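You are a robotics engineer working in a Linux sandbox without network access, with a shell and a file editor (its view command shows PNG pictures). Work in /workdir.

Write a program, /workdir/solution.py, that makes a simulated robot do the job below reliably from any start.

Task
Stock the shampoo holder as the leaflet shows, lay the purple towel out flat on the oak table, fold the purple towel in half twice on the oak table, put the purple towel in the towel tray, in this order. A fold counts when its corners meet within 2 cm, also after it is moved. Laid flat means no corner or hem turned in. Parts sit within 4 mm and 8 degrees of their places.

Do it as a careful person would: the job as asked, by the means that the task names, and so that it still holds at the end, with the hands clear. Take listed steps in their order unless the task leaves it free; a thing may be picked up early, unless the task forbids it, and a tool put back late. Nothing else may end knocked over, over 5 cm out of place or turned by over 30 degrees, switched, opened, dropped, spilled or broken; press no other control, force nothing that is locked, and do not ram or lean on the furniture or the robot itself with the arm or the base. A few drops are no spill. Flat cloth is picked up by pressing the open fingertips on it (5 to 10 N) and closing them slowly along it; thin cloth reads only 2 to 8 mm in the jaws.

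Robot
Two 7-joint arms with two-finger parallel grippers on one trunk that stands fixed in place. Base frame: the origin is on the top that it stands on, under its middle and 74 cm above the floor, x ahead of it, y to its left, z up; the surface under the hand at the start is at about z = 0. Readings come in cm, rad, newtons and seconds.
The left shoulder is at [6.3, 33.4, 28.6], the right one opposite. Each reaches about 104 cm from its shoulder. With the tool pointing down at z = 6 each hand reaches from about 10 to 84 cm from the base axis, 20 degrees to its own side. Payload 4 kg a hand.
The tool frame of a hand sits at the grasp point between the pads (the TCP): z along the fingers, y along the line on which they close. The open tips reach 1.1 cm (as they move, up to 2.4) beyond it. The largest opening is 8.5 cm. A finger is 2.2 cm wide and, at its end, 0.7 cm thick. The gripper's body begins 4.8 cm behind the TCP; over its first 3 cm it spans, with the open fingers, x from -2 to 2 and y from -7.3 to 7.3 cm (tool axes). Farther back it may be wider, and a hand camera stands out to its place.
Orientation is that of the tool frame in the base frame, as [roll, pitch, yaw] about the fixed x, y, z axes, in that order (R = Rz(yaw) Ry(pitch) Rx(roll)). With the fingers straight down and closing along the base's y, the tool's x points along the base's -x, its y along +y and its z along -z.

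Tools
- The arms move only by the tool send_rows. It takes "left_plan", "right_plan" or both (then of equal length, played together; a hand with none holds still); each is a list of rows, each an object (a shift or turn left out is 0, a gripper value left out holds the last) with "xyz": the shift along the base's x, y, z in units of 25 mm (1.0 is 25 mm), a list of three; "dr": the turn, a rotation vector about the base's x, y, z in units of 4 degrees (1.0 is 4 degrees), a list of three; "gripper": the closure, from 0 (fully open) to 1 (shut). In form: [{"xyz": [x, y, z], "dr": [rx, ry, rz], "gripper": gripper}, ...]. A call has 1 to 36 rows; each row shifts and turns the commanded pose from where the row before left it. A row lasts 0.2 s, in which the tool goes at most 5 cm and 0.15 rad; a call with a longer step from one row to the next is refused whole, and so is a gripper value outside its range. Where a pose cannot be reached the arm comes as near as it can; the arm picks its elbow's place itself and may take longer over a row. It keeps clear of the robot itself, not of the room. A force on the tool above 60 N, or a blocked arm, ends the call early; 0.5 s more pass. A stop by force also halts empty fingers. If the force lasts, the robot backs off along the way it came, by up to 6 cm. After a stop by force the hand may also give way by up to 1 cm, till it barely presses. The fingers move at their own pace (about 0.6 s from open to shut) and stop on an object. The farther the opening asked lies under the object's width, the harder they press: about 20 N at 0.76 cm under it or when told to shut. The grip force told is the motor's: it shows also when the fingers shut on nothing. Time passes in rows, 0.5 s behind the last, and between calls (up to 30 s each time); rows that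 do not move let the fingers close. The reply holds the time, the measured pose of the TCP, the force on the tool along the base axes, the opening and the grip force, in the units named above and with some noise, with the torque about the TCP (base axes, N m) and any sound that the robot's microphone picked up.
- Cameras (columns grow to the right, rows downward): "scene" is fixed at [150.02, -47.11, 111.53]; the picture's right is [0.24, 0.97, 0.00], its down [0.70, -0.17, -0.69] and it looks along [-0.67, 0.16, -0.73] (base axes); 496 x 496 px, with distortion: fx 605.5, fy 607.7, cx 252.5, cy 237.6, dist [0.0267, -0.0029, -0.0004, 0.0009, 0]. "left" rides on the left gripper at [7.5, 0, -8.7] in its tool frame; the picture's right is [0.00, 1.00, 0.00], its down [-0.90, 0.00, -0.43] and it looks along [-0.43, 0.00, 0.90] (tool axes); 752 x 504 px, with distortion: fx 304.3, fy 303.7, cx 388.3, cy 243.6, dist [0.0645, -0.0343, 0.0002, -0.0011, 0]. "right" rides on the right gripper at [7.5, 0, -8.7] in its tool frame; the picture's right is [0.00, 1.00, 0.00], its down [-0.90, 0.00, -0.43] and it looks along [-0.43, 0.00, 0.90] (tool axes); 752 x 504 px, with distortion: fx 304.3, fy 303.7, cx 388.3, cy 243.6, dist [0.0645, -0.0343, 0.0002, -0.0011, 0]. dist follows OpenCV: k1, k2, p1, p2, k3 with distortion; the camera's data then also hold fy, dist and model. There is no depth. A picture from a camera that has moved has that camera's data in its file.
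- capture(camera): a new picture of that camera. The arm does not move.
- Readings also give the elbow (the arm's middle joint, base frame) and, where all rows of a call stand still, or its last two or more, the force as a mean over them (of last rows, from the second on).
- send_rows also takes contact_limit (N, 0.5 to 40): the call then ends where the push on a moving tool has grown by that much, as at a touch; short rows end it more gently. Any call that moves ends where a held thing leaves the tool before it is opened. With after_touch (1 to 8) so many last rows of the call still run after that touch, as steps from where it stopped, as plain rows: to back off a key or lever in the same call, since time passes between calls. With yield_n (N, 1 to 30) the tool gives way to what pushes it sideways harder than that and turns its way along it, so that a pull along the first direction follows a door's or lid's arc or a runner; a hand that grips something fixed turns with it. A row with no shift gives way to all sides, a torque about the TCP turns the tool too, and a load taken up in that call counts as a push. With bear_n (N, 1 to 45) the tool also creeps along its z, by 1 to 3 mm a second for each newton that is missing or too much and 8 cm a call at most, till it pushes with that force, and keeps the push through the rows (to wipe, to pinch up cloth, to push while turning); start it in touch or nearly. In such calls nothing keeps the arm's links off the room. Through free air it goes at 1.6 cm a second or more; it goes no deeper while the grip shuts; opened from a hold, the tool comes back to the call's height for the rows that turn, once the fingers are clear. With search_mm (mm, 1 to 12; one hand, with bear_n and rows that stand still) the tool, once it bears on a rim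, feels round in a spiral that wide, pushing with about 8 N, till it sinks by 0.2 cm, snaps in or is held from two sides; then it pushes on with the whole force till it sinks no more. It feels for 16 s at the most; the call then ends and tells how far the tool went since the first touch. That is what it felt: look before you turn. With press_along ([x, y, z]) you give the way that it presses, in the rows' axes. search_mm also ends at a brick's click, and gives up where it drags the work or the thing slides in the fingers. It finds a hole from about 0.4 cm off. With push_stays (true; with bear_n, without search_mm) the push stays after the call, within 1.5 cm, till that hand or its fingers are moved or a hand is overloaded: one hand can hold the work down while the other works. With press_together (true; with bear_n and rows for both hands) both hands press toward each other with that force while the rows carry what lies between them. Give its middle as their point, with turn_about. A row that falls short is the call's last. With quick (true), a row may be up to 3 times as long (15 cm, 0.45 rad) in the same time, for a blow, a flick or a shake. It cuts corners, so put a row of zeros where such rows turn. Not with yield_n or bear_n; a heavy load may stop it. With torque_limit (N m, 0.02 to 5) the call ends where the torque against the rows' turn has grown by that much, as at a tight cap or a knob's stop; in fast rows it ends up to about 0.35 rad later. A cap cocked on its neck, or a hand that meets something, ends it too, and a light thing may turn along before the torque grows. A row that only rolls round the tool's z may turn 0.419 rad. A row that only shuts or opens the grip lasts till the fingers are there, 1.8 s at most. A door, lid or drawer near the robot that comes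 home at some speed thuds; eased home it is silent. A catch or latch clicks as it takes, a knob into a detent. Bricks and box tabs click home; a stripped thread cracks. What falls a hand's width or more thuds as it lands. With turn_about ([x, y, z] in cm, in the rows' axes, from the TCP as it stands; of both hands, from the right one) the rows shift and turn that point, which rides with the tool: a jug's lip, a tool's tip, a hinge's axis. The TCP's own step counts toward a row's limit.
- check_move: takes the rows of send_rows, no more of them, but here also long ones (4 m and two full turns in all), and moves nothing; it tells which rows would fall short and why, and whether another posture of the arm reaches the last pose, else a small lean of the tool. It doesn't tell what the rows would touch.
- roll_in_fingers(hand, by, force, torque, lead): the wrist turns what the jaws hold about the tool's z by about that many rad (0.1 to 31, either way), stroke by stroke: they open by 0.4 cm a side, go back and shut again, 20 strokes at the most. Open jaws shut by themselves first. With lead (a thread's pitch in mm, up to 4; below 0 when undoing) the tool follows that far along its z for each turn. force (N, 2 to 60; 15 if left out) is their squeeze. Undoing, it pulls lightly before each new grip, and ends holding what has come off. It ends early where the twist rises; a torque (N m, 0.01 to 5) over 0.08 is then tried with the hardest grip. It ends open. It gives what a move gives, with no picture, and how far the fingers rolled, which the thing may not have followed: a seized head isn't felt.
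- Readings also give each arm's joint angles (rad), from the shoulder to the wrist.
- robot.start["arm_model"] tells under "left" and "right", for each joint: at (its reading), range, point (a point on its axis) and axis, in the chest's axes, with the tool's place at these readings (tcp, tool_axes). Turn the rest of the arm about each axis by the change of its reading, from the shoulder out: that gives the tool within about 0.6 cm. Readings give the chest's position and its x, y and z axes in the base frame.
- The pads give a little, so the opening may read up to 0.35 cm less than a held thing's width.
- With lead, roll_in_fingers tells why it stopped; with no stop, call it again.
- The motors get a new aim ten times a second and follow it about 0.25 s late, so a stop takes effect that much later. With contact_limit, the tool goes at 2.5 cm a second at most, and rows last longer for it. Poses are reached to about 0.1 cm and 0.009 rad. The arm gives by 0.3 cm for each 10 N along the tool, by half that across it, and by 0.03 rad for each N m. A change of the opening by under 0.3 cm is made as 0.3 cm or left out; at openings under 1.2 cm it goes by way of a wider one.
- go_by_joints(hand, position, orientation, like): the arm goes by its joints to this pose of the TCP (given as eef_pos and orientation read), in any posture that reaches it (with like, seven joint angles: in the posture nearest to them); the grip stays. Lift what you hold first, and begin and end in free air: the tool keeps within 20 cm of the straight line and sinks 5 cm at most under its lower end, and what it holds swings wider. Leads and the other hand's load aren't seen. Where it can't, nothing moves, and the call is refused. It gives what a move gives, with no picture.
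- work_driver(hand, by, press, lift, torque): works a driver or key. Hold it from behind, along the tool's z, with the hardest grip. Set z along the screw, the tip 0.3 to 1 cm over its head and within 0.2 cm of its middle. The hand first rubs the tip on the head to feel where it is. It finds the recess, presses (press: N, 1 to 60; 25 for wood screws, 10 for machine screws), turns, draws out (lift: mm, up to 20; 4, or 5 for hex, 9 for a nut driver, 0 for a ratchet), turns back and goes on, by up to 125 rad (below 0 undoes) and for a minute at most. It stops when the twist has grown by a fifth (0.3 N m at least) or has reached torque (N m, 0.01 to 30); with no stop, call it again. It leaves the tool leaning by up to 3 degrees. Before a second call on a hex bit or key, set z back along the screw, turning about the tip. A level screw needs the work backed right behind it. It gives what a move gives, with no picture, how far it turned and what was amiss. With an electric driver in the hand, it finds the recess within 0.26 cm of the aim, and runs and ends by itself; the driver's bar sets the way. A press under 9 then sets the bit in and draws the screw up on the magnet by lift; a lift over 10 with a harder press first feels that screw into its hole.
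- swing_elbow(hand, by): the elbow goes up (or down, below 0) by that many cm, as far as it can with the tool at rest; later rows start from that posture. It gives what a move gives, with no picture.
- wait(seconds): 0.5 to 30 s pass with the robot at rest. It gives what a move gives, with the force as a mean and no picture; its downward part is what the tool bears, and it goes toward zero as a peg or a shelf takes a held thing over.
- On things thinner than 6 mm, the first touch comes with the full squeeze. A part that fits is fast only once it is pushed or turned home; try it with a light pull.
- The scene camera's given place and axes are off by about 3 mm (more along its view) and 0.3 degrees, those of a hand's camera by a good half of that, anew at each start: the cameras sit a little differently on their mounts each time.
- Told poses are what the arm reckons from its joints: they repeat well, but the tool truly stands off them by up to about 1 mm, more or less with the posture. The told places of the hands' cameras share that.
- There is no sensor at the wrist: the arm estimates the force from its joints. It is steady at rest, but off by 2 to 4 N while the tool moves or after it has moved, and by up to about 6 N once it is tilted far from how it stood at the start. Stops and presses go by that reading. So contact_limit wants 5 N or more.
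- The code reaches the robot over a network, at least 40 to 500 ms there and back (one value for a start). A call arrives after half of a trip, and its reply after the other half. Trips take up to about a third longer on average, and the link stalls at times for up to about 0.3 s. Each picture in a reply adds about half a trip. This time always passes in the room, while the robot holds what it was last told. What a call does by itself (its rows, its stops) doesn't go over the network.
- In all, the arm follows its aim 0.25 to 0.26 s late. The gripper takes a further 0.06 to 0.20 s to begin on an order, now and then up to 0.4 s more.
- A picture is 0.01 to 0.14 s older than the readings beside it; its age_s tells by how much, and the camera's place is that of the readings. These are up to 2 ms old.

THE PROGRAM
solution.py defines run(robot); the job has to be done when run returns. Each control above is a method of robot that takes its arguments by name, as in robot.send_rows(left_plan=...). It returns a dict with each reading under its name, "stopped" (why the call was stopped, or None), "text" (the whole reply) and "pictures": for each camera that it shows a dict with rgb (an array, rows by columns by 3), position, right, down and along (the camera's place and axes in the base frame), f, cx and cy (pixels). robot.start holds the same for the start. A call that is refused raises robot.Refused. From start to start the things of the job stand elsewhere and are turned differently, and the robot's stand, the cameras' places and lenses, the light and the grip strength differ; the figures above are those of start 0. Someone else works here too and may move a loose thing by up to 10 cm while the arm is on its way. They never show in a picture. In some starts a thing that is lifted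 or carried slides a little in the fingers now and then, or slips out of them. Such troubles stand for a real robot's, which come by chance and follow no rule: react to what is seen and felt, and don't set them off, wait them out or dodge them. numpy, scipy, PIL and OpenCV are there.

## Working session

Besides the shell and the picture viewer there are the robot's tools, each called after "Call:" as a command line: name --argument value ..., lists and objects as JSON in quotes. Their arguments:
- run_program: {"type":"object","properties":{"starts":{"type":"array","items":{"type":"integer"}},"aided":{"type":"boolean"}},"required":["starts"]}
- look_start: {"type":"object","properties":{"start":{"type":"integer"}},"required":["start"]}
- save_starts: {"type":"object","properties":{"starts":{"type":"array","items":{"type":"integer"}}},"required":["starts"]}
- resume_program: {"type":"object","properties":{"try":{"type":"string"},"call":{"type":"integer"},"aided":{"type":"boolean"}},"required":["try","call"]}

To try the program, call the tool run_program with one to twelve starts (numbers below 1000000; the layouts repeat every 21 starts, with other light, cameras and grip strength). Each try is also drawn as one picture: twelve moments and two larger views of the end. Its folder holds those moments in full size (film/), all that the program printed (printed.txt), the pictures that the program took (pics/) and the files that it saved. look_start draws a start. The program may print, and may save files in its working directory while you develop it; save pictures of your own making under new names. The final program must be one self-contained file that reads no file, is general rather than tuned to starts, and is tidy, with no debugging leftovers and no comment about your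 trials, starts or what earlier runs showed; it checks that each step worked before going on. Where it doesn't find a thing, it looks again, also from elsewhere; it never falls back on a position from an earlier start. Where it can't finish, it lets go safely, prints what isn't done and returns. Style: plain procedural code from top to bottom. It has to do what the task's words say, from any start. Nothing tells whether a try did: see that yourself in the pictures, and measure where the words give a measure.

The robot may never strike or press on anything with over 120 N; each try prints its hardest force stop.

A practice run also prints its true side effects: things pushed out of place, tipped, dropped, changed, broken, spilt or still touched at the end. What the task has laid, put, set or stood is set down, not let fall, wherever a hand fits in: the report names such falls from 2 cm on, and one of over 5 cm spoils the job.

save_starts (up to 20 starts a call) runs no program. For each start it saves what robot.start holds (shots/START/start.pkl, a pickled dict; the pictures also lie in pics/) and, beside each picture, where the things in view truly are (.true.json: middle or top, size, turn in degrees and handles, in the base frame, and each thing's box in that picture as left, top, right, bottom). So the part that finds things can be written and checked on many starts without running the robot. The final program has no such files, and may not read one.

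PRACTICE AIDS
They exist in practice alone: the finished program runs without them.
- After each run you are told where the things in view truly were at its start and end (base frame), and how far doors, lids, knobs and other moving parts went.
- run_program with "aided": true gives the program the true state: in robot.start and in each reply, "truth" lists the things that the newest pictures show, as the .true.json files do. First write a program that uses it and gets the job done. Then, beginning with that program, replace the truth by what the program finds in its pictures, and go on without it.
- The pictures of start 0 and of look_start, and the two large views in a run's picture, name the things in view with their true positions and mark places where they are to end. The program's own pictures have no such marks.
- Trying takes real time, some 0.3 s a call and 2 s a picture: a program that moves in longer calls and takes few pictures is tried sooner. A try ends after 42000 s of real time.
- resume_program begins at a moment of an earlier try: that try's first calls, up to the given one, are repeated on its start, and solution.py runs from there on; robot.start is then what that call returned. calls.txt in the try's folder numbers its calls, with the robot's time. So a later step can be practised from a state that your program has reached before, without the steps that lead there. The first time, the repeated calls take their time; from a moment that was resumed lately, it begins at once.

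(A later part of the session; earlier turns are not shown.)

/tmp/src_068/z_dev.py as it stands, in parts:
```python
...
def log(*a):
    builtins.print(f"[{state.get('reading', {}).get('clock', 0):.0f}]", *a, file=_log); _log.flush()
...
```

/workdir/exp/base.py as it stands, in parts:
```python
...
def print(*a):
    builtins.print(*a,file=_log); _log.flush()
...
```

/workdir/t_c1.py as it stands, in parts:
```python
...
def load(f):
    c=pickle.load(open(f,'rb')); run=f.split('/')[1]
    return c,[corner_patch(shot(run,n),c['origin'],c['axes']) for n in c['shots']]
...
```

View /workdir/runs/068_start261/film.png

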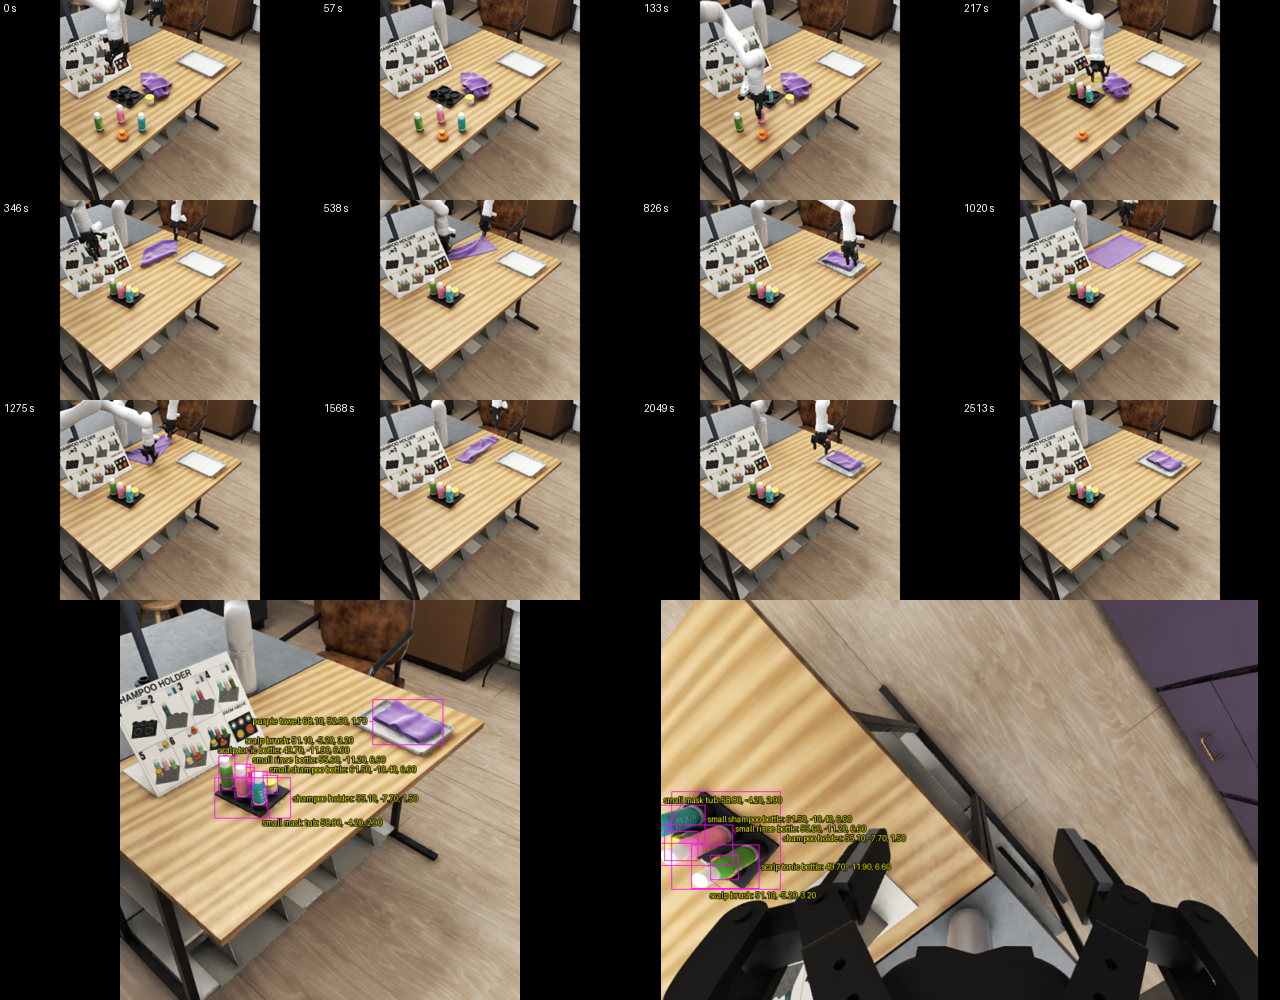

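```bash
cd /workdir; cat > cs3.py <<'E'
import re,sys,glob,pickle,numpy as np
END={252:.78,253:.86,254:1.17,255:1.21,256:.85,257:1.7,258:1.08,259:1.17,260:.95,261:1.57,262:1.56,263:1.86}
R=[]
for d in sorted(sum((glob.glob(f'runs/{a}_*') for a in ('058','059','065','067','068')),[])):
    L=open(d+'/log.txt').read().split('\n'); k=0; n=sum('CORNERS' in l for l in L)
    for i,l in enumerate(L):
        if 'CORNERS' not in l: continue
        k+=1
        if 'half' in l or ' all ' not in L[i+1]: continue
        if 'TRU' in L[i+2]: t=float(L[i+2].split()[1])
        elif k==n: t=END[int(d[-3:])]
        else: continue
        a=L[i+1].split(); e=float(a[1]); s=np.array(eval(L[i+1].split(' all ')[1])); sh=eval(re.search(r'shots (\[.*?\])',L[i+1])[1])
        c=pickle.load(open(f'{d}/corners{sh[-1]:03d}.pkl','rb'))
        sz=eval(re.search(r'sizes (\[\[.*?\]\])',[x for x in L[:i] if 'sizes' in x][-1])[1]); yaw=eval(re.search(r'towel (\[.*?\])',[x for x in L[:i] if '] towel [' in x][-1])[1])[2]
        W=sz[1][int(np.cos(yaw)*c['axes'][0,0]+np.sin(yaw)*c['axes'][0,1]>0)]
        E=c['est']; T=c['true']; cr=lambda C:min(C[:2,1].mean(),C[2:,1].mean())
        R.append(dict(id=d[5:8]+d[-4:]+':'+str(k-1),w=l.split()[2],e=e,t=t,s=s,E=E,T=T,W=W,r=cr(E)-.6+W,r2=cr(E)-E[:,1].max()+W,rt=np.nan if T is None else cr(T)-T[:,1].max()+W))
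pickle.dump(R,open('/tmp/R.pkl','wb'))
for w in ('table','tray'):
    X=[r for r in R if r['w']==w]; g=[r for r in X if abs(r['t']-r['e'])<.3]
    for key in ('r','r2','rt'): x=np.array([r[key] for r in g]); print(w,key,len(x),np.nanmean(x).round(2),np.nanstd(x).round(2),np.sort(x[np.isfinite(x)])[-8:].round(2))
    for r in sorted(X,key=lambda r:r['e']-r['t'])[:13]: print('  ',r['id'],r['e'],r['t'],r['s'],'W',r['W'],'r %.2f %.2f %.2f'%(r['r'],r['r2'],r['rt']),np.linalg.norm(np.diff(r['E'],axis=0),axis=1).round(1))
    for dd,ss in ((.5,26),(.5,35),(.4,30)):
        f=np.array([((np.linalg.norm(np.diff(r['E'],axis=0),axis=1)<dd)&(np.minimum(r['s'][1:],r['s'][:-1])<ss)).any() for r in X]); e=np.array([r['t']-r['e'] for r in X]); ok=np.array([r['s'].min()>=14 for r in X])
        print('   flag',dd,ss,(f&ok).sum(),np.sort(e[f&ok])[-6:].round(2),'not',(~f&ok).sum(),np.sort(e[~f&ok])[-6:].round(2))
E
python3 cs3.py; grep -h -B3 -A3 -E 'TROUBLE' runs/068_start261/log.txt | cut -c1-200 | head -40
```

```text
table r 75 12.7 0.24 [13.   13.01 13.02 13.02 13.03 13.08 13.28 13.41]
table r2 75 12.71 0.33 [13.12 13.15 13.15 13.17 13.18 13.26 13.3  13.69]
table rt 75 12.65 0.37 [13.08 13.1  13.16 13.16 13.23 13.27 13.3  13.32]
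   067t250:1 0.47 3.09 [80. 53. 27. 15.] W 14.25 r 13.72 13.84 12.55 [0.3 0.3 0.1]
   067t240:1 0.93 3.45 [ 18. 105.  25.  27.] W 14.32 r 13.74 13.49 12.30 [0.9 0.9 0.2]
   067t240:0 1.19 3.41 [ 13. 166.  12.  46.] W 14.41 r 13.68 13.46 12.27 [1.1 1.2 0.4]
   065t214:1 0.92 2.21 [50. 18. 38. 79.] W 13.69 r 13.33 13.29 12.47 [0.2 0.1 0.8]
   067t240:3 1.96 2.77 [37. 40. 16. 69.] W 14.28 r 13.62 13.74 13.15 [0.9 0.1 1.5]
   059t189:2 1.2 2.0 [59. 27. 14. 80.] W 13.62 r 12.83 12.96 12.90 [0.2 0.1 1.2]
   067t240:2 2.88 3.62 [50. 23. 44. 16.] W 14.1 r 12.50 12.55 12.17 [2.5 2.9 0.1]
   067t246:0 1.93 2.64 [19. 18. 45. 46.] W 14.2 r 12.95 12.87 12.85 [1.1 0.7 0.3]
   065t229:0 1.13 1.63 [78. 23. 13. 57.] W 12.99 r 12.75 12.54 12.38 [1.1 0.  1. ]
   065t227:0 1.88 2.3 [  0. 105.  43.  54.] W 14.03 r 12.89 12.93 12.66 [1.9 0.7 0.8]
   067t232:3 1.92 2.24 [107.   9.  80.  71.] W 13.67 r 13.08 13.11 12.70 [1.  1.  1.9]
   065t223:1 1.96 2.21 [112. 113.  88.  32.] W 13.61 r 12.75 12.29 12.11 [1.3 0.2 1.5]
   065t227:7 1.24 1.49 [82. 36. 52. 40.] W 13.33 r 12.85 13.02 13.16 [0.2 0.5 1.2]
   flag 0.5 26 10 [0.74 0.8  0.81 1.29 2.52 2.62] not 56 [0.22 0.23 0.24 0.25 0.25 0.71]
   flag 0.5 35 14 [0.74 0.8  0.81 1.29 2.52 2.62] not 52 [0.22 0.23 0.24 0.25 0.25 0.71]
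   flag 0.4 30 11 [0.74 0.8  0.81 1.29 2.52 2.62] not 55 [0.22 0.23 0.24 0.25 0.25 0.71]
tray r 110 13.09 0.27 [13.48 13.49 13.49 13.49 13.61 13.65 13.67 13.68]
tray r2 110 13.05 0.28 [13.43 13.49 13.5  13.52 13.55 13.55 13.58 13.6 ]
tray rt 110 13.01 0.28 [13.4  13.4  13.41 13.43 13.45 13.46 13.53 13.54]
   067t250:2 0.88 3.83 [46. 16. 39. 42.] W 14.81 r 13.98 14.47 12.94 [0.2 0.8 0.5]
   068t263:12 0.61 1.86 [20. 43. 47. 56.] W 13.71 r 13.59 13.65 nan [0.3 0.  0.6]
   065t214:4 1.01 2.25 [21. 50. 41. 64.] W 13.72 r 13.21 13.15 12.64 [0.7 1.  0.8]
   065t214:3 1.33 2.51 [21. 43. 39. 74.] W 13.89 r 13.34 13.41 12.60 [0.5 0.7 1.3]
   065t214:2 1.37 2.4 [33. 36. 41. 52.] W 13.79 r 13.36 13.48 12.70 [0.5 0.9 0.9]
   068t257:1 1.08 1.7 [114.  24.  58.  64.] W 13.84 r 13.09 13.19 nan [0.6 0.5 0.9]
   059t190:2 1.05 1.61 [122.  58.  53.  81.] W 13.2 r 13.18 12.78 12.48 [0.6 0.5 0.4]
   065t212:1 3.26 3.77 [19.  6. 88.  8.] W 13.52 r 11.94 12.86 12.07 [1.3 0.3 3.2]
   059t204:3 2.91 3.4 [44. 90. 68. 51.] W 13.27 r 12.51 12.00 11.70 [2.9 2.  0.4]
   059t190:4 1.3 1.75 [193.  46.  40.  91.] W 13.76 r 13.19 12.81 12.68 [0.8 0.9 1.3]
   067t236:1 1.61 2.02 [ 64.  32. 114.  25.] W 13.8 r 13.06 13.32 13.41 [0.2 0.6 1.5]
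   059t203:3 1.58 1.98 [105.  33. 115.  37.] W 13.51 r 12.54 12.72 12.52 [1.2 1.4 1.6]
   068t252:2 0.39 0.78 [80. 65. 56. 34.] W 13.61 r 13.26 13.29 nan [0.4 0.1 0.2]
   flag 0.5 26 10 [0.11 0.21 0.24 0.38 1.25 2.95] not 106 [0.49 0.56 0.62 1.03 1.18 1.24]
   flag 0.5 35 21 [0.38 0.39 0.41 1.03 1.25 2.95] not 95 [0.45 0.49 0.56 0.62 1.18 1.24]
   flag 0.4 30 8 [0.1  0.11 0.21 0.38 1.25 2.95] not 108 [0.49 0.56 0.62 1.03 1.18 1.24]
[2158]    stroked None
[2158] STROKE [1.4, -1.8] 2.2 left [0.0, 0.0] 2.1 [[-0.996, 0.09], [-0.09, -0.996]] None
[2160]    > 782 left hand out of reach, approached as far as the arm can: row 3 (row 3: joint 5, 7 at its end (1 is at the shoulder); short by 0.1 cm and 0.122 rad)
[2160] TROUBLE the left hand did not arrive
[2162]    > 783 left hand out of reach, approached as far as the arm can: row 1 (row 1: joint 5, 7 at its end (1 is at the shoulder); short by 1.2 cm and 0.035 rad)
[2183]    shot 189 left call 787
[2183] towel [67.77, 52.21, 3.08] [21.76, 14.88] area 0.263 1 None
--
[2336] STROKE [0.7, 0.0] 2.2 left [0.0, 0.0] 3.9 [[-0.994, 0.11], [-0.11, -0.994]] None
[2350]    > 848 left hand out of reach, approached as far as the arm can: row 1
[2352]    > 849 left hand out of reach, approached as far as the arm can: row 5 (row 5: joint 6, 7 at its end (1 is at the shoulder); short by 1.0 cm and 0.122 rad)
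[2352] TROUBLE the left hand did not arrive
[2353]    > 850 left hand out of reach, approached as far as the arm can: row 1
[2354]    > 851 left hand out of reach, approached as far as the arm can: row 1 (row 1: joint 6, 7 at its end (1 is at the shoulder); short by 2.7 cm and 0.122 rad)
[2372]    shot 207 left call 855
--
[2404] STROKE [0.7, 0.0] 2.2 left [0.0, 0.0] 3.8 [[-0.998, 0.059], [-0.059, -0.998]] None
[2417]    > 878 left hand out of reach, approached as far as the arm can: row 1
[2419]    > 879 left hand out of reach, approached as far as the arm can: row 4 (row 4: joint 6, 7 at its end (1 is at the shoulder); short by 1.0 cm and 0.122 rad)
[2419] TROUBLE the left hand did not arrive
[2420]    > 880 left hand out of reach, approached as far as the arm can: row 1
[2422]    > 881 left hand out of reach, approached as far as the arm can: row 1 (row 1: joint 6, 7 at its end (1 is at the shoulder); short by 2.4 cm and 0.122 rad)
[2440]    shot 213 left call 885
--
      EST 1.19 u   1.0   1.0   0.4  -0.1 v   0.2   0.5  -0.2   0.5 support 16 shots [215, 216, 217, 218] all [44.0, 49.0, 16.0, 43.0]
[2486]    > 908 left hand out of reach, approached as far as the arm can: row 1
[2487]    > 909 left hand out of reach, approached as far as the arm can: row 1 (row 1: joint 6, 7 at its end (1 is at the shoulder); short by 1.9 cm and 0.105 rad)
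[2487] TROUBLE the left hand did not arrive None
[2488]    > 910 left hand out of reach, approached as far as the arm can: row 1
[2489]    > 911 left hand out of reach, approached as far as the arm can: row 1 (row 1: joint 6, 7 at its end (1 is at the shoulder); short by 2.0 cm and 0.105 rad)
[2508]    shot 219 right call 916
```

```bash
cd /workdir; grep -h -B4 -A1 -E 'TROUBLE' runs/068_start259/log.txt | cut -c1-220 | head -70; grep -E 'spread' runs/068_start259/log.txt;  awk -F'[][]' '$2+0>=470 && $2+0<=482' runs/068_start253/log.txt | cut -c1-200; awk -F'[][]' '$2+0>=1150 && $2+0<=1283' runs/068_start253/log.txt | cut -c1-150 | head -30
```

```text
[611]    shot 60 right call 247
[611] pinch right [14.6, -10.8] [0.31, -0.95] tilt -0.4 shift 0.0 1.0
[618]    shut True -0.1 0.52 [0.5, 0.1, 0.2]
[628]    > 253 left hand out of reach, approached as far as the arm can: row 6 (row 6: joint 1 at its end (1 is at the shoulder); short by 2.9 cm and 0.122 rad)
[628] TROUBLE the left hand did not arrive
[628]    laid [0.52] None
--
[931] CORNERS table 
      EST 1.69 u   0.5   1.0   1.1  -0.2 v  -0.5  -0.7   0.1   0.5 support 10 shots [79, 80, 81, 82] all [53.0, 10.0, 84.0, 77.0]
[931] offsets [[0.8, 0.05], [0.13, 0.31], [-0.8, -0.48]]
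[931] UNFOLD
[931] TROUBLE the right hand has no free way
[964]    shot 83 left call 375
--
[1235] pinch right [22.0, -12.4] [0.27, 0.96] tilt -0.2 shift -0.1 1.0
[1243]    shut True -0.1 0.28 [2.3, -0.3, 0.8]
[1249]    shot 95 left call 462
[1249] pinch left [49.4, 4.8] [-0.17, -0.99] tilt -0.0 shift 1.95 1.0
[1249] TROUBLE the towel is not where it was
[1249]    laid [0.28] None
--
[1267] tips [(0.2, [32.1, -16.4]), (0.19, [40.2, -15.0]), (0.37, [46.8, -12.2]), (0.23, [50.5, -4.7]), (0.79, [52.1, 4.5]), (0.39, [23.1, 0.7]), (0.79, [20.5, -10.7]), (0.58, [24.8, -15.8])]
[1267] pairs [(0.7, [52.1, 4.5], [20.5, -10.7]), (0.53, [52.1, 4.5], [24.8, -15.8]), (0.32, [50.5, -4.7], [20.5, -10.7])] -13.0
[1272]    shot 97 left call 471
[1272] pinch left [49.9, 4.8] [-0.15, -0.99] tilt -0.0 shift 1.95 1.0
[1272] TROUBLE the towel is not where it was
[1284]    shot 98 right call 476
--
[1426]    shut True -0.1 0.8 [0.7, -0.7, 0.8]
[1432]    hang [[0.0, -1.2, -1.7], [1.8, 1.0, 0.8]] None
[1436]    > 530 stopped in row 14 (right hand): the force on the tool changed by as much as was asked; the commanded pose now lies on the row's line, as far along as the tool got
[1436]    taut 34.0 [[0.5, -1.0, -1.5], [2.0, 0.5, 2.3]] None
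[1441] TROUBLE the towel slipped
[1442]    laid [0.4] None
--
[1486] sizes [[19.08, 30.1], [5.39, 6.17]] 0.61 tray -38.19
[1486] STAGE 0
[1486] tips [(0.26, [24.0, -37.9]), (0.22, [29.1, -36.3]), (0.38, [41.0, -27.4]), (0.54, [41.4, -24.1]), (0.67, [8.7, -10.4]), (0.21, [19.0, -37.2])]
[1486] pairs [(0.48, [41.4, -24.1], [8.7, -10.4]), (0.38, [41.0, -27.4], [8.7, -10.4]), (0.28, [24.0, -37.9], [8.7, -10.4]), (0.26, [29.1, -36.3], [8.7, -10.4])] 13.1
[1486] TROUBLE the right hand has no free way
[1500]    shot 112 left call 557
--
[1720]    shot 124 left call 629
[1720] pinch left [13.2, -24.8] [-0.39, 0.92] tilt -0.2 shift -0.1 1.0
[1729]    shut True -0.1 0.24 [0.3, -0.8, -0.8]
[1730]    > 633 left hand out of reach, approached as far as the arm can: row 4 (row 4: the arm would meet the other arm; short by 0.4 cm and 0.0 rad)
[1730] TROUBLE the towel slipped
[1732]    laid [0.24] None
[262] spread [3.1, 31.38, -9.87, 0.66]
[472]    shot 57 left call 209
[481]    shot 58 right call 212
[481] towel [50.64, 7.64, 1.53] [44.01, 14.79] area 0.514 2 None
[481] sizes [[43.38, 43.44], [14.71, 13.3]] 0.892 tray -49.96
[481] STAGE 0
[481] tips [(0.84, [57.3, -14.1]), (0.72, [59.0, 29.5]), (0.72, [45.5, 29.4]), (0.75, [42.5, -14.1])]
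[481] pairs [(0.93, [57.3, -14.1], [59.0, 29.5]), (0.85, [45.5, 29.4], [42.5, -14.1]), (0.76, [57.3, -14.1], [45.5, 29.4])] -23.3
[1150]    shot 101 left call 451
[1150] towel [52.29, 19.51, 1.51] [22.77, 13.65] area 0.264 1 None
[1150] sizes [[22.53, 22.06], [13.56, 13.31]] 0.96 tray -27.45
[1150] STAGE 3
[1154]    view None
[1154]    shot 102 left call 453
[1166]    > 456 left hand out of reach, approached as far as the arm can: row 1
[1166]    view None
[1166]    shot 103 left call 457
[1172]    view None
[1172]    shot 104 left call 460
[1175]    > 461 left hand out of reach, approached as far as the arm can: row 6 (row 6: joint 7 at its end (1 is at the shoulder); short by 0.1 cm and
[1176]    > 462 left hand out of reach, approached as far as the arm can: row 1
[1177]    > 463 left hand out of reach, approached as far as the arm can: row 1 (row 1: joint 7 at its end (1 is at the shoulder); short by 0.6 cm and
[1179]    > 464 left hand out of reach, approached as far as the arm can: row 1
[1180]    > 465 left hand out of reach, approached as far as the arm can: row 1 (row 1: joint 7 at its end (1 is at the shoulder); short by 1.2 cm and
[1181]    > 466 left hand out of reach, approached as far as the arm can: row 1
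[1186]    > 468 left hand out of reach, approached as far as the arm can: row 1
[1186]    view None
[1186]    shot 105 left call 469
[1188]    > 470 left hand out of reach, approached as far as the arm can: row 1
[1192]    contorted left
[1219]    view None
[1219]    shot 106 right call 476
[1219] CORNERS table 
[1219] offsets [[-0.07, 0.32], [0.06, -0.06], [-0.05, 0.05]]
[1244]    shot 107 left call 480
[1244] tray [68.15, 45.61, 1.57] [68.19, 45.68, 1.57] 1.0 [None]
[1244] plan carry 8.7 [[1.0, 0.0], [-0.0, 1.0]]
[1249]    shot 108 left call 482
```

```bash
cd /workdir && python3 strip.py && wc -l final.py && awk 'length>132 {print FILENAME": "FNR": "length}' final.py && diff -rq src /tmp/src_068
```

```text
unused top ['run']
polygon_outline unused {'eye'}
2122 lines; longest 146 16
2121 final.py
final.py: 312: 139
final.py: 462: 134
final.py: 518: 134
final.py: 820: 134
final.py: 873: 143
final.py: 881: 135
final.py: 1566: 140
final.py: 1663: 133
final.py: 1704: 135
final.py: 1871: 146
final.py: 1908: 135
final.py: 2062: 137
```

```bash
cd /workdir && sed -n 1,420p final.py
```

```text
"""Stock the shampoo holder, then flatten, fold and put away the purple towel.

Lengths are in cm, angles in rad. A pose is (position, rotation matrix) of a hand's TCP;
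a path is the same pair with one more leading axis.
"""
import itertools
from contextlib import suppress

import cv2
import numpy as np
from scipy import ndimage, optimize
from scipy.spatial.transform import Rotation

HANDS = ('left', 'right')
SIDE = {'left': 1, 'right': -1}
SHOULDER = {'left': np.array([6.0, 33.0, 28.6]), 'right': np.array([6.0, -33.0, 28.6])}
UPPER_ARM, FOREARM, HAND_LENGTH = 42.08, 31.43, 30.95
CAMERA = np.array([7.5, 0.0, -8.7])
OPEN = 8.5
HEADINGS = np.radians(np.arange(0, 360, 15))
UP = np.array([0.0, 0.0, 1.0])

state = {}       # the robot and its latest readings
world = {}       # name -> (x, y, yaw) of each thing as last seen
frames = {}      # name -> (foot, rotation) of each part for the holder, with z along its axis
blocks = {}      # name -> rounded boxes (x, y, yaw, half length, half width, radius, top) to keep clear of
stocked = set()  # the parts that sit in the holder
lost = set()     # the parts that have to be looked for
random = np.random.default_rng(0)


class Trouble(Exception):
    """A step did not go as planned."""


# ---------------------------------------------------------------- geometry

def wrap(angle):
    return (angle + np.pi) % (2 * np.pi) - np.pi


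def length(v):
    return np.linalg.norm(v, axis=-1)


def unit(v):
    return v / np.maximum(length(v), 1e-9)[..., None]


def direction(angle):
    return np.stack([np.cos(angle), np.sin(angle)], -1)


def bearing(v):
    return np.arctan2(v[..., 1], v[..., 0])


def normal(v):
    return np.stack([-v[..., 1], v[..., 0]], -1)


def at_height(xy, z):
    xy = np.asarray(xy, float)[..., :2]
    return np.concatenate([xy, np.broadcast_to(z, xy.shape[:-1])[..., None]], -1)


def placed(place, points):
    """Points given in a thing's own frame, in the base frame."""
    points = np.array(points, float)
    axis = direction(place[2])
    points[..., :2] = place[:2] + points[..., :1] * axis + points[..., 1:2] * normal(axis)
    return points


def rectangle(size):
    return np.array([[1, 1], [-1, 1], [-1, -1], [1, -1]]) * np.array(size) / 2


def turned(vector):
    return Rotation.from_rotvec(vector).as_matrix()


def tool(heading, tilt=0.0, roll=0.0):
    """Fingers down, camera facing along heading; tilt swings the fingers forward, roll to the left."""
    return Rotation.from_euler('ZXY', [heading, roll, np.pi - tilt]).as_matrix()


def heading_of(rotation):
    return bearing(rotation[..., :2, 1]) - np.pi / 2


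def fingertip(width):
    """How far the tips reach beyond the TCP at this opening."""
    return 5.7 * np.sqrt(1 - ((width / 2 - 0.6) / 5.7) ** 2) - 3.3


def at_tip(tips, rotations, width=0.8):
    """Where the TCP is when the lowest part of the fingertips is at these points."""
    across = rotations[..., 0]
    rise = at_height(across * np.clip(across[..., 2:] / 0.4, -1, 1), abs(across[..., 2]))
    return tips + 1.1 * rise + (width / 2 + 0.7) * abs(rotations[..., 2:, 1]) * UP - fingertip(width) * rotations[..., 2]


# ---------------------------------------------------------------- reach and clearance

def pose(hand):
    reading = state['reading']
    rotation = Rotation.from_euler('xyz', reading[hand + '_orientation']).as_matrix()
    return np.array(reading[hand + '_eef_pos'], float), rotation


def opening(hand):
    return state['reading'][hand + '_width']


def posture(hand, position, rotation):
    """Elbow, wrist, shoulder-to-wrist span, wrist bend and wrist twist with the elbow up."""
    axis = rotation[..., 2]
    wrist = position - HAND_LENGTH * axis
    span = length(wrist - SHOULDER[hand])
    along = unit(wrist - SHOULDER[hand])
    ahead = np.clip((UPPER_ARM ** 2 - FOREARM ** 2 + span ** 2) / (2 * span), 0, UPPER_ARM)[..., None]
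    elbow = SHOULDER[hand] + ahead * along + np.sqrt(UPPER_ARM ** 2 - ahead ** 2) * unit(UP - along[..., 2:] * along)
    forearm = unit(wrist - elbow)
    bend = np.arccos(np.clip((forearm * axis).sum(-1), -1, 1))
    hinge = np.cross(forearm, axis)
    twist = np.arctan2((hinge * rotation[..., 0]).sum(-1), (hinge * rotation[..., 1]).sum(-1))
    return elbow, wrist, span, bend, -twist % (2 * np.pi)


def slack(hand, position, rotation):
    """How far inside the arm's limits each pose lies, roughly in cm; below 0 it is out of reach."""
    _, wrist, span, bend, twist = posture(hand, position, rotation)
    offset = wrist - SHOULDER[hand]
    return np.minimum.reduce([71.5 - span, span - 26.0, 30 * (1.97 - bend), 30 * (bend - 0.3),
                              20 * (np.pi - 0.3 - abs(twist - np.pi)),
                              length(offset[..., :2]) - 14.0, 20 * (2.4 - abs(bearing(offset)))])


def hand_spheres(width):
    """Spheres (x, y, z, radius) in the tool frame that cover fingers, body, camera and wrist."""
    tip = fingertip(width)
    half = [(0.55, width / 2 + 0.35, tip - 0.6, 0.6), (-0.55, width / 2 + 0.35, tip - 0.6, 0.6),
            (0, width / 2 + 0.4, tip - 2.2, 1.15), (0, width / 2 + 0.9, tip - 4.2, 1.6),
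            (0, 0.25 * width + 3.2, -4.6, 1.7), (0, 0.12 * width + 4.3, -6.8, 2.1), (0, 1.6, -6.8, 2.1),
            (7.8, 3.0, -10.2, 2.3)]
    middle = [(7.8, 0, -10.2, 2.3), (5.0, 0, -12.5, 2.5), (0, 0, -11.0, 4.2)]
    middle += [(0, 0, -z, 4.7) for z in (15, 19, 23, 27, 31)]
    return np.array(half + [(x, -y, z, r) for x, y, z, r in half] + middle)


def spheres(hand, position, rotation, width, load=None):
    """Centres and radii for hand, load and arm at each pose, and how many of them are not on the arm.

    A load is rows of (x, y, z in the tool frame, drop straight down from there, radius)."""
    own = np.insert(hand_spheres(width), 3, 0.0, axis=1)
    own = own if load is None else np.vstack([own, load])
    centres = position[..., None, :] + own[:, :3] @ np.swapaxes(rotation, -1, -2) - own[:, 3:4] * UP
    elbow, wrist = (joint[..., None, :] for joint in posture(hand, position, rotation)[:2])
    forearm = wrist + (elbow - wrist) * np.linspace(0.2, 1, 5)[:, None]
    upper_arm = elbow + (SHOULDER[hand] - elbow) * np.linspace(0.12, 0.84, 7)[:, None]
    return np.concatenate([centres, forearm, upper_arm], -2), np.r_[own[:, 4], [4.8] * 5, [5.0] * 7], len(own)


def box_distance(points, boxes):
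    """Distance of each point from the nearest of the rounded boxes."""
    x, y, yaw, half_x, half_y, radius, top = np.array(boxes, float).T
    dx, dy = points[..., :1] - x, points[..., 1:2] - y
    a = abs(dx * np.cos(yaw) + dy * np.sin(yaw)) - half_x
    b = abs(dy * np.cos(yaw) - dx * np.sin(yaw)) - half_y
    side = np.hypot(np.maximum(a, 0), np.maximum(b, 0)) + np.minimum(np.maximum(a, b), 0) - radius
    above = points[..., 2:] - top
    return (np.hypot(np.maximum(side, 0), np.maximum(above, 0)) + np.minimum(np.maximum(side, above), 0)).min(-1)


def stand_boxes(hands=HANDS):
    """The robot's camera post and the feet of the given arms."""
    feet = [(*SHOULDER[hand][:2], 0, 0, 0, 5.5, 35) for hand in hands]
    return [(0, 0, 0, 0, 0, 6.0, 16), (0, 0, 0, 0, 0, 3.5, 150)] + feet


def other(hand):
    return HANDS[1 - HANDS.index(hand)]


def arms_apart(first, second):
    gaps = length(first[0][..., :, None, :] - second[0][..., None, :, :]) - first[1][:, None] - second[1]
    return gaps.min((-1, -2))


def clearance(hand, path, width, load=None, ignore=(), alone=False):
    """The least gap to things, the stand and (unless alone) the other arm at each pose."""
    centres, radii, count = spheres(hand, *path, width, load)
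    boxes = stand_boxes([other(hand)]) + [box for name in blocks if name not in ignore for box in blocks[name]]
    gap = (box_distance(centres, boxes) - radii).min(-1)
    gap = np.minimum(gap, (box_distance(centres, stand_boxes([hand])[-1:]) - radii)[..., :count].min(-1))
    gap = np.minimum(gap, (centres[..., 2] - radii)[..., radii > 1.8].min(-1))
    if not alone:
        resting = spheres(other(hand), *pose(other(hand)), opening(other(hand)))
        gap = np.minimum(gap, arms_apart((centres, radii), resting) - 3.0)
    return gap


def leaned(hand, position, rotation):
    """The pose leaned outward or inward just enough to be within reach."""
    angles = np.array(sorted(np.arange(-0.6, 1.25, 0.05), key=abs))
    axis = at_height(-normal(unit((position - SHOULDER[hand])[:2])), 0.0)
    options = turned(angles[:, None] * axis) @ rotation
    return position, options[np.argmax(np.minimum(slack(hand, position[None], options), 1.0))]


# ---------------------------------------------------------------- motion

def through(routes, step=4.0):
    """Paths of equal length through the way poses of each hand, none turning past the wrist's stop."""
    paths = {hand: ([], []) for hand in routes}
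    for leg in range(len(next(iter(routes.values()))) - 1):
        moves, count = {}, 1
        for hand, poses in routes.items():
            ends = poses[leg:leg + 2]
            joints = [posture(hand, *end) for end in ends]
            start, goal = (bearing(wrist - SHOULDER[hand]) + twist for _, wrist, _, _, twist in joints)
            spin = goal - start + wrap(heading_of(ends[1][1]) - heading_of(ends[0][1]) - goal + start)
            rest = Rotation.from_matrix(turned(-spin * UP) @ ends[1][1] @ ends[0][1].T).as_rotvec()
            moves[hand] = spin, rest
            count = max(count, length(ends[1][0] - ends[0][0]) / step, np.hypot(spin, length(rest)) / 0.135)
        share = np.linspace(0, 1, int(np.ceil(count)) + 1)[1:, None]
        for hand, (spin, rest) in moves.items():
            (start, rotation), (goal, _) = routes[hand][leg:leg + 2]
            paths[hand][0].append(start + share * (goal - start))
            paths[hand][1].append(turned(share * spin * UP) @ turned(share * rest) @ rotation)
    return {hand: (np.concatenate(path[0]), np.concatenate(path[1])) for hand, path in paths.items()}


def path_through(hand, poses, step=4.0):
    return through({hand: poses}, step)[hand]


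def call(control, **arguments):
    try:
        reply = getattr(state['robot'], control)(**arguments)
    except state['robot'].Refused as refusal:
        raise Trouble(f'{control} was refused: {refusal}')
    if 'left_eef_pos' in reply:
        state['reading'] = reply
    return reply


def play(paths, widths=None, **options):
    """Sends the paths, with an opening for each row if given; tells whether they ran to their end."""
    plans = {}
    for hand, (positions, rotations) in paths.items():
        here, facing = pose(hand)
        shifts = np.diff(np.vstack([here, positions]), axis=0) / 2.5
        before = np.concatenate([facing[None], rotations[:-1]])
        turns = Rotation.from_matrix(rotations @ np.swapaxes(before, 1, 2)).as_rotvec(degrees=True) / 4
        plans[hand] = [{'xyz': shift.tolist(), 'dr': turn.tolist()} for shift, turn in zip(shifts, turns)]
        if widths is not None:
            for row, width in zip(plans[hand], np.broadcast_to(widths, len(shifts))):
                row['gripper'] = float(np.clip(1 - width / OPEN, 0, 1))
    for first in range(0, len(next(iter(plans.values()))), 36):
        reply = call('send_rows', **{hand + '_plan': rows[first:first + 36] for hand, rows in plans.items()}, **options)
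        for hand, (positions, rotations) in paths.items():
            here, facing = pose(hand)
            last = min(first + 36, len(positions)) - 1
            astray = Rotation.from_matrix(facing @ rotations[last].T).magnitude()
            if reply['stopped'] or length(here - positions[last]) > 1.5 or astray > 0.12:
                return False
    return True


def move(routes, step=3.0, width=None, **options):
    """Moves each hand straight from where it is through its way poses."""
    return play(through({hand: [pose(hand)] + poses for hand, poses in routes.items()}, step), width, **options)


def set_opening(hands, width):
    row = {'gripper': float(np.clip(1 - width / OPEN, 0, 1))}
    call('send_rows', **{hand + '_plan': [row] for hand in hands})


def detours(hand, start, goal, low):
    """Ever higher and more roundabout lists of way poses between two poses; to stay low, it goes round things first."""
    positions, rotations = path_through(hand, [start, goal])

    def lifted(end, height, shift=(0.0, 0.0)):
        return leaned(hand, at_height(end[0][:2] + shift, max(height, end[0][2])), end[1])

    def roundabout(height, scatter):
        middle = random.choice(positions), random.choice(rotations)
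        return [lifted(start, random.uniform(0, height), random.normal(0, 3, 2)),
                lifted(middle, height, random.normal(0, scatter, 2)),
                lifted(goal, random.uniform(0, height), random.normal(0, 3, 2))]

    yield []
    for height in range(10, 47, 2 if low else 6):
        yield [lifted(start, height), lifted(goal, height)]
        yield from (roundabout(height, 10) for _ in range(25 * low))
    yield from (roundabout(random.uniform(12, 48), 14) for _ in range(400))


def route(hand, start, goal, width, load=None, ignore=(), step=4.0):
    """A path that is within reach and clear of everything, or None. A load is kept low and over the table."""
    ends = np.array([start[0], goal[0]]), np.array([start[1], goal[1]])
    end_gaps, end_slack = clearance(hand, ends, width, load, ignore), slack(hand, *ends)
    if arms_apart(spheres(hand, *goal, width), spheres(other(hand), *pose(other(hand)), opening(other(hand)))) < 1.5:
        return None
    for ways in detours(hand, start, goal, load is not None):
        positions, _ = path = path_through(hand, [start] + ways + [goal], min(step, 2.5))
        if slack(hand, *path).min() < min(0, end_slack.min() - 0.3):
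            continue
        if load is not None and within(world['table'], TABLE, positions).min() < min(10, within(world['table'], TABLE, ends[0]).min() - 2):
            continue
        from_ends = length(positions[:, None] - ends[0])
        needed = np.minimum(2.5, (end_gaps - 0.3 + 0.2 * from_ends).min(1))
        if (clearance(hand, path, width, load, ignore) >= needed).all():
            return path_through(hand, [start] + ways + [goal], step)
    return None


def raise_elbow(hand):
    """The elbow drifts sideways as the wrist turns; this brings it back to the top, where all plans assume it."""
    off = posture(hand, *pose(hand))[0] - state['reading'][hand + '_elbow']
    if length(off) > 9:
        call('swing_elbow', hand=hand, by=float(off[2] + 1))


def travel(hand, goal, width=None, load=None, ignore=(), step=4.0):
    """Takes a hand round all obstacles to a pose, setting its opening on the way if one is given."""
    path = route(hand, pose(hand), goal, max(opening(hand), width or 0), load, ignore, step)
    if path is None:
        raise Trouble(f'the {hand} hand has no free way')
    for first in range(0, len(path[0]), 14):
        raise_elbow(hand)
        if not play({hand: [part[first:first + 14] for part in path]}, width):
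            raise Trouble(f'the {hand} hand did not arrive')
    raise_elbow(hand)


def overhead(hand, azimuth, radius=42.0, height=42.0, tilt=-0.45):
    """A high pose, its azimuth counted toward the arm's own side."""
    azimuth *= SIDE[hand]
    return at_height(SHOULDER[hand][:2] + radius * direction(azimuth), height), tool(azimuth + np.pi, tilt)


def contorted(hand):
    """Whether the shoulder has swung through to its other posture, which lies close to the joints' stops."""
    return abs(state['reading'][hand + '_joint angles'][2]) > 1.6


def park(hand):
    goal = overhead(hand, 0.7, radius=38.0, height=38.0, tilt=-0.2)
    if length(pose(hand)[0] - goal[0]) > 1:
        travel(hand, goal, OPEN)
    if contorted(hand):
        straighten(hand, goal)


def straighten(hand, goal):
    """Lifts a hand clear, then goes to a high pose in the elbow-up posture that all plans assume."""
    position, rotation = pose(hand)
    if position[2] < 36:
        inward = unit(position - SHOULDER[hand])[:2] * np.clip(length((position - SHOULDER[hand])[:2]) - 55, 0, 6)
        move({hand: [(at_height(position[:2] - inward, 37.0), rotation)]})
    elbow, wrist, span, bend, twist = posture(hand, *goal)
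    flex = np.arccos((span ** 2 - UPPER_ARM ** 2 - FOREARM ** 2) / (2 * UPPER_ARM * FOREARM))
    joints = [-SIDE[hand] * bearing(wrist - SHOULDER[hand]), np.arccos(unit(elbow - SHOULDER[hand])[2]),
              0, flex, 0, bend, SIDE[hand] * (np.pi - twist)]
    call('go_by_joints', hand=hand, position=goal[0].tolist(), like=[float(angle) for angle in joints],
         orientation=Rotation.from_matrix(goal[1]).as_euler('xyz').tolist())


def draw_back():
    """Takes both hands up and out of the way, by their joints if no planned way gets them there."""
    for hand in sorted(HANDS, key=lambda hand: -pose(hand)[0][2]):
        try:
            park(hand)
        except Trouble:
            with suppress(Trouble):
                straighten(hand, overhead(hand, *SURVEY[0]))


# ---------------------------------------------------------------- the things of the job

TABLE, TRAY, LEAFLET, HOLDER = (119.0, 73.5), (20.0, 29.0), (42.0, 19.3), (17.4, 13.8)
LEAFLET_TOP = (-4.3, 26.5)
PLATE = 0.8

# In the leaflet's order. Sections are (radius, bottom, top), and the crown is the one best seen from above.
# A grip is (width, height), and may be lower by the leeway. A ring is (outer radius, top).
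# A part settles upright from the given lean. Seats are in the holder's frame, which has its label at -y.
BOTTLE = dict(sections=[(1.85, 0.2, 8.1), (1.37, 8.1, 11.2)], coloured=(2.5, 5.0, 8.0), crown=('pale', 1),
              grip=(3.75, 6.8), leeway=4.0, ring=(2.4, 3.0), settles=0.05)
PARTS = {
    'shampoo bottle': dict(BOTTLE, colour='teal', seat=(-5.92, 3.58)),
    'rinse bottle': dict(BOTTLE, colour='pink', seat=(0.0, 3.58)),
    'tonic bottle': dict(BOTTLE, colour='green', seat=(5.92, 3.58)),
    'mask tub': dict(sections=[(2.3, 0.1, 3.1), (2.47, 3.1, 3.9)], coloured=(4.0,), crown=('yellow', 1),
                     grip=(4.9, 3.1), leeway=1.9, ring=(2.9, 2.2), settles=0.4, colour='yellow', seat=(-3.9, -2.88)),
    'scalp brush': dict(sections=[(2.55, 0.74, 1.34), (1.45, 1.34, 4.44)], coloured=(2.0, 4.0), crown=('orange', 0),
                        grip=(3.0, 3.7), leeway=0.8, ring=(3.05, 2.2), settles=0.5, colour='orange', seat=(3.9, -2.88)),
}
# Range of hue in degrees and least saturation, in the plane of log(red / green) and log(blue / green).
COLOURS = {'teal': (150, 215, 0.35), 'pink': (-8, 36, 0.25), 'green': (-140, -102, 0.5),
           'yellow': (-101, -80, 0.45), 'orange': (-80, -30, 0.68), 'purple': (31, 90, 0.15)}
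SURVEY = [(0.8, 44, 44, -0.55), (0.2, 50, 44, -0.55), (-0.45, 50, 44, -0.55), (-0.45, 46, 38, 0.0), (0.3, 46, 38, 0.0)]
SLIDE = np.eye(6)[:2]
CELL = 0.5
GRID = np.stack(np.meshgrid(np.arange(-50, 110, CELL), np.arange(-100, 100, CELL)), -1)


# ---------------------------------------------------------------- pictures

def ramp(value, middle, width):
    return np.clip(0.5 + (value - middle) / width, 0, 1).astype(np.float32)


def project(view, points):
    """Pixel places of points; those behind the camera or far outside its field land off the picture."""
    x, y, z = np.moveaxis((points - view['position']) @ view['axes'].T, -1, 0)
```

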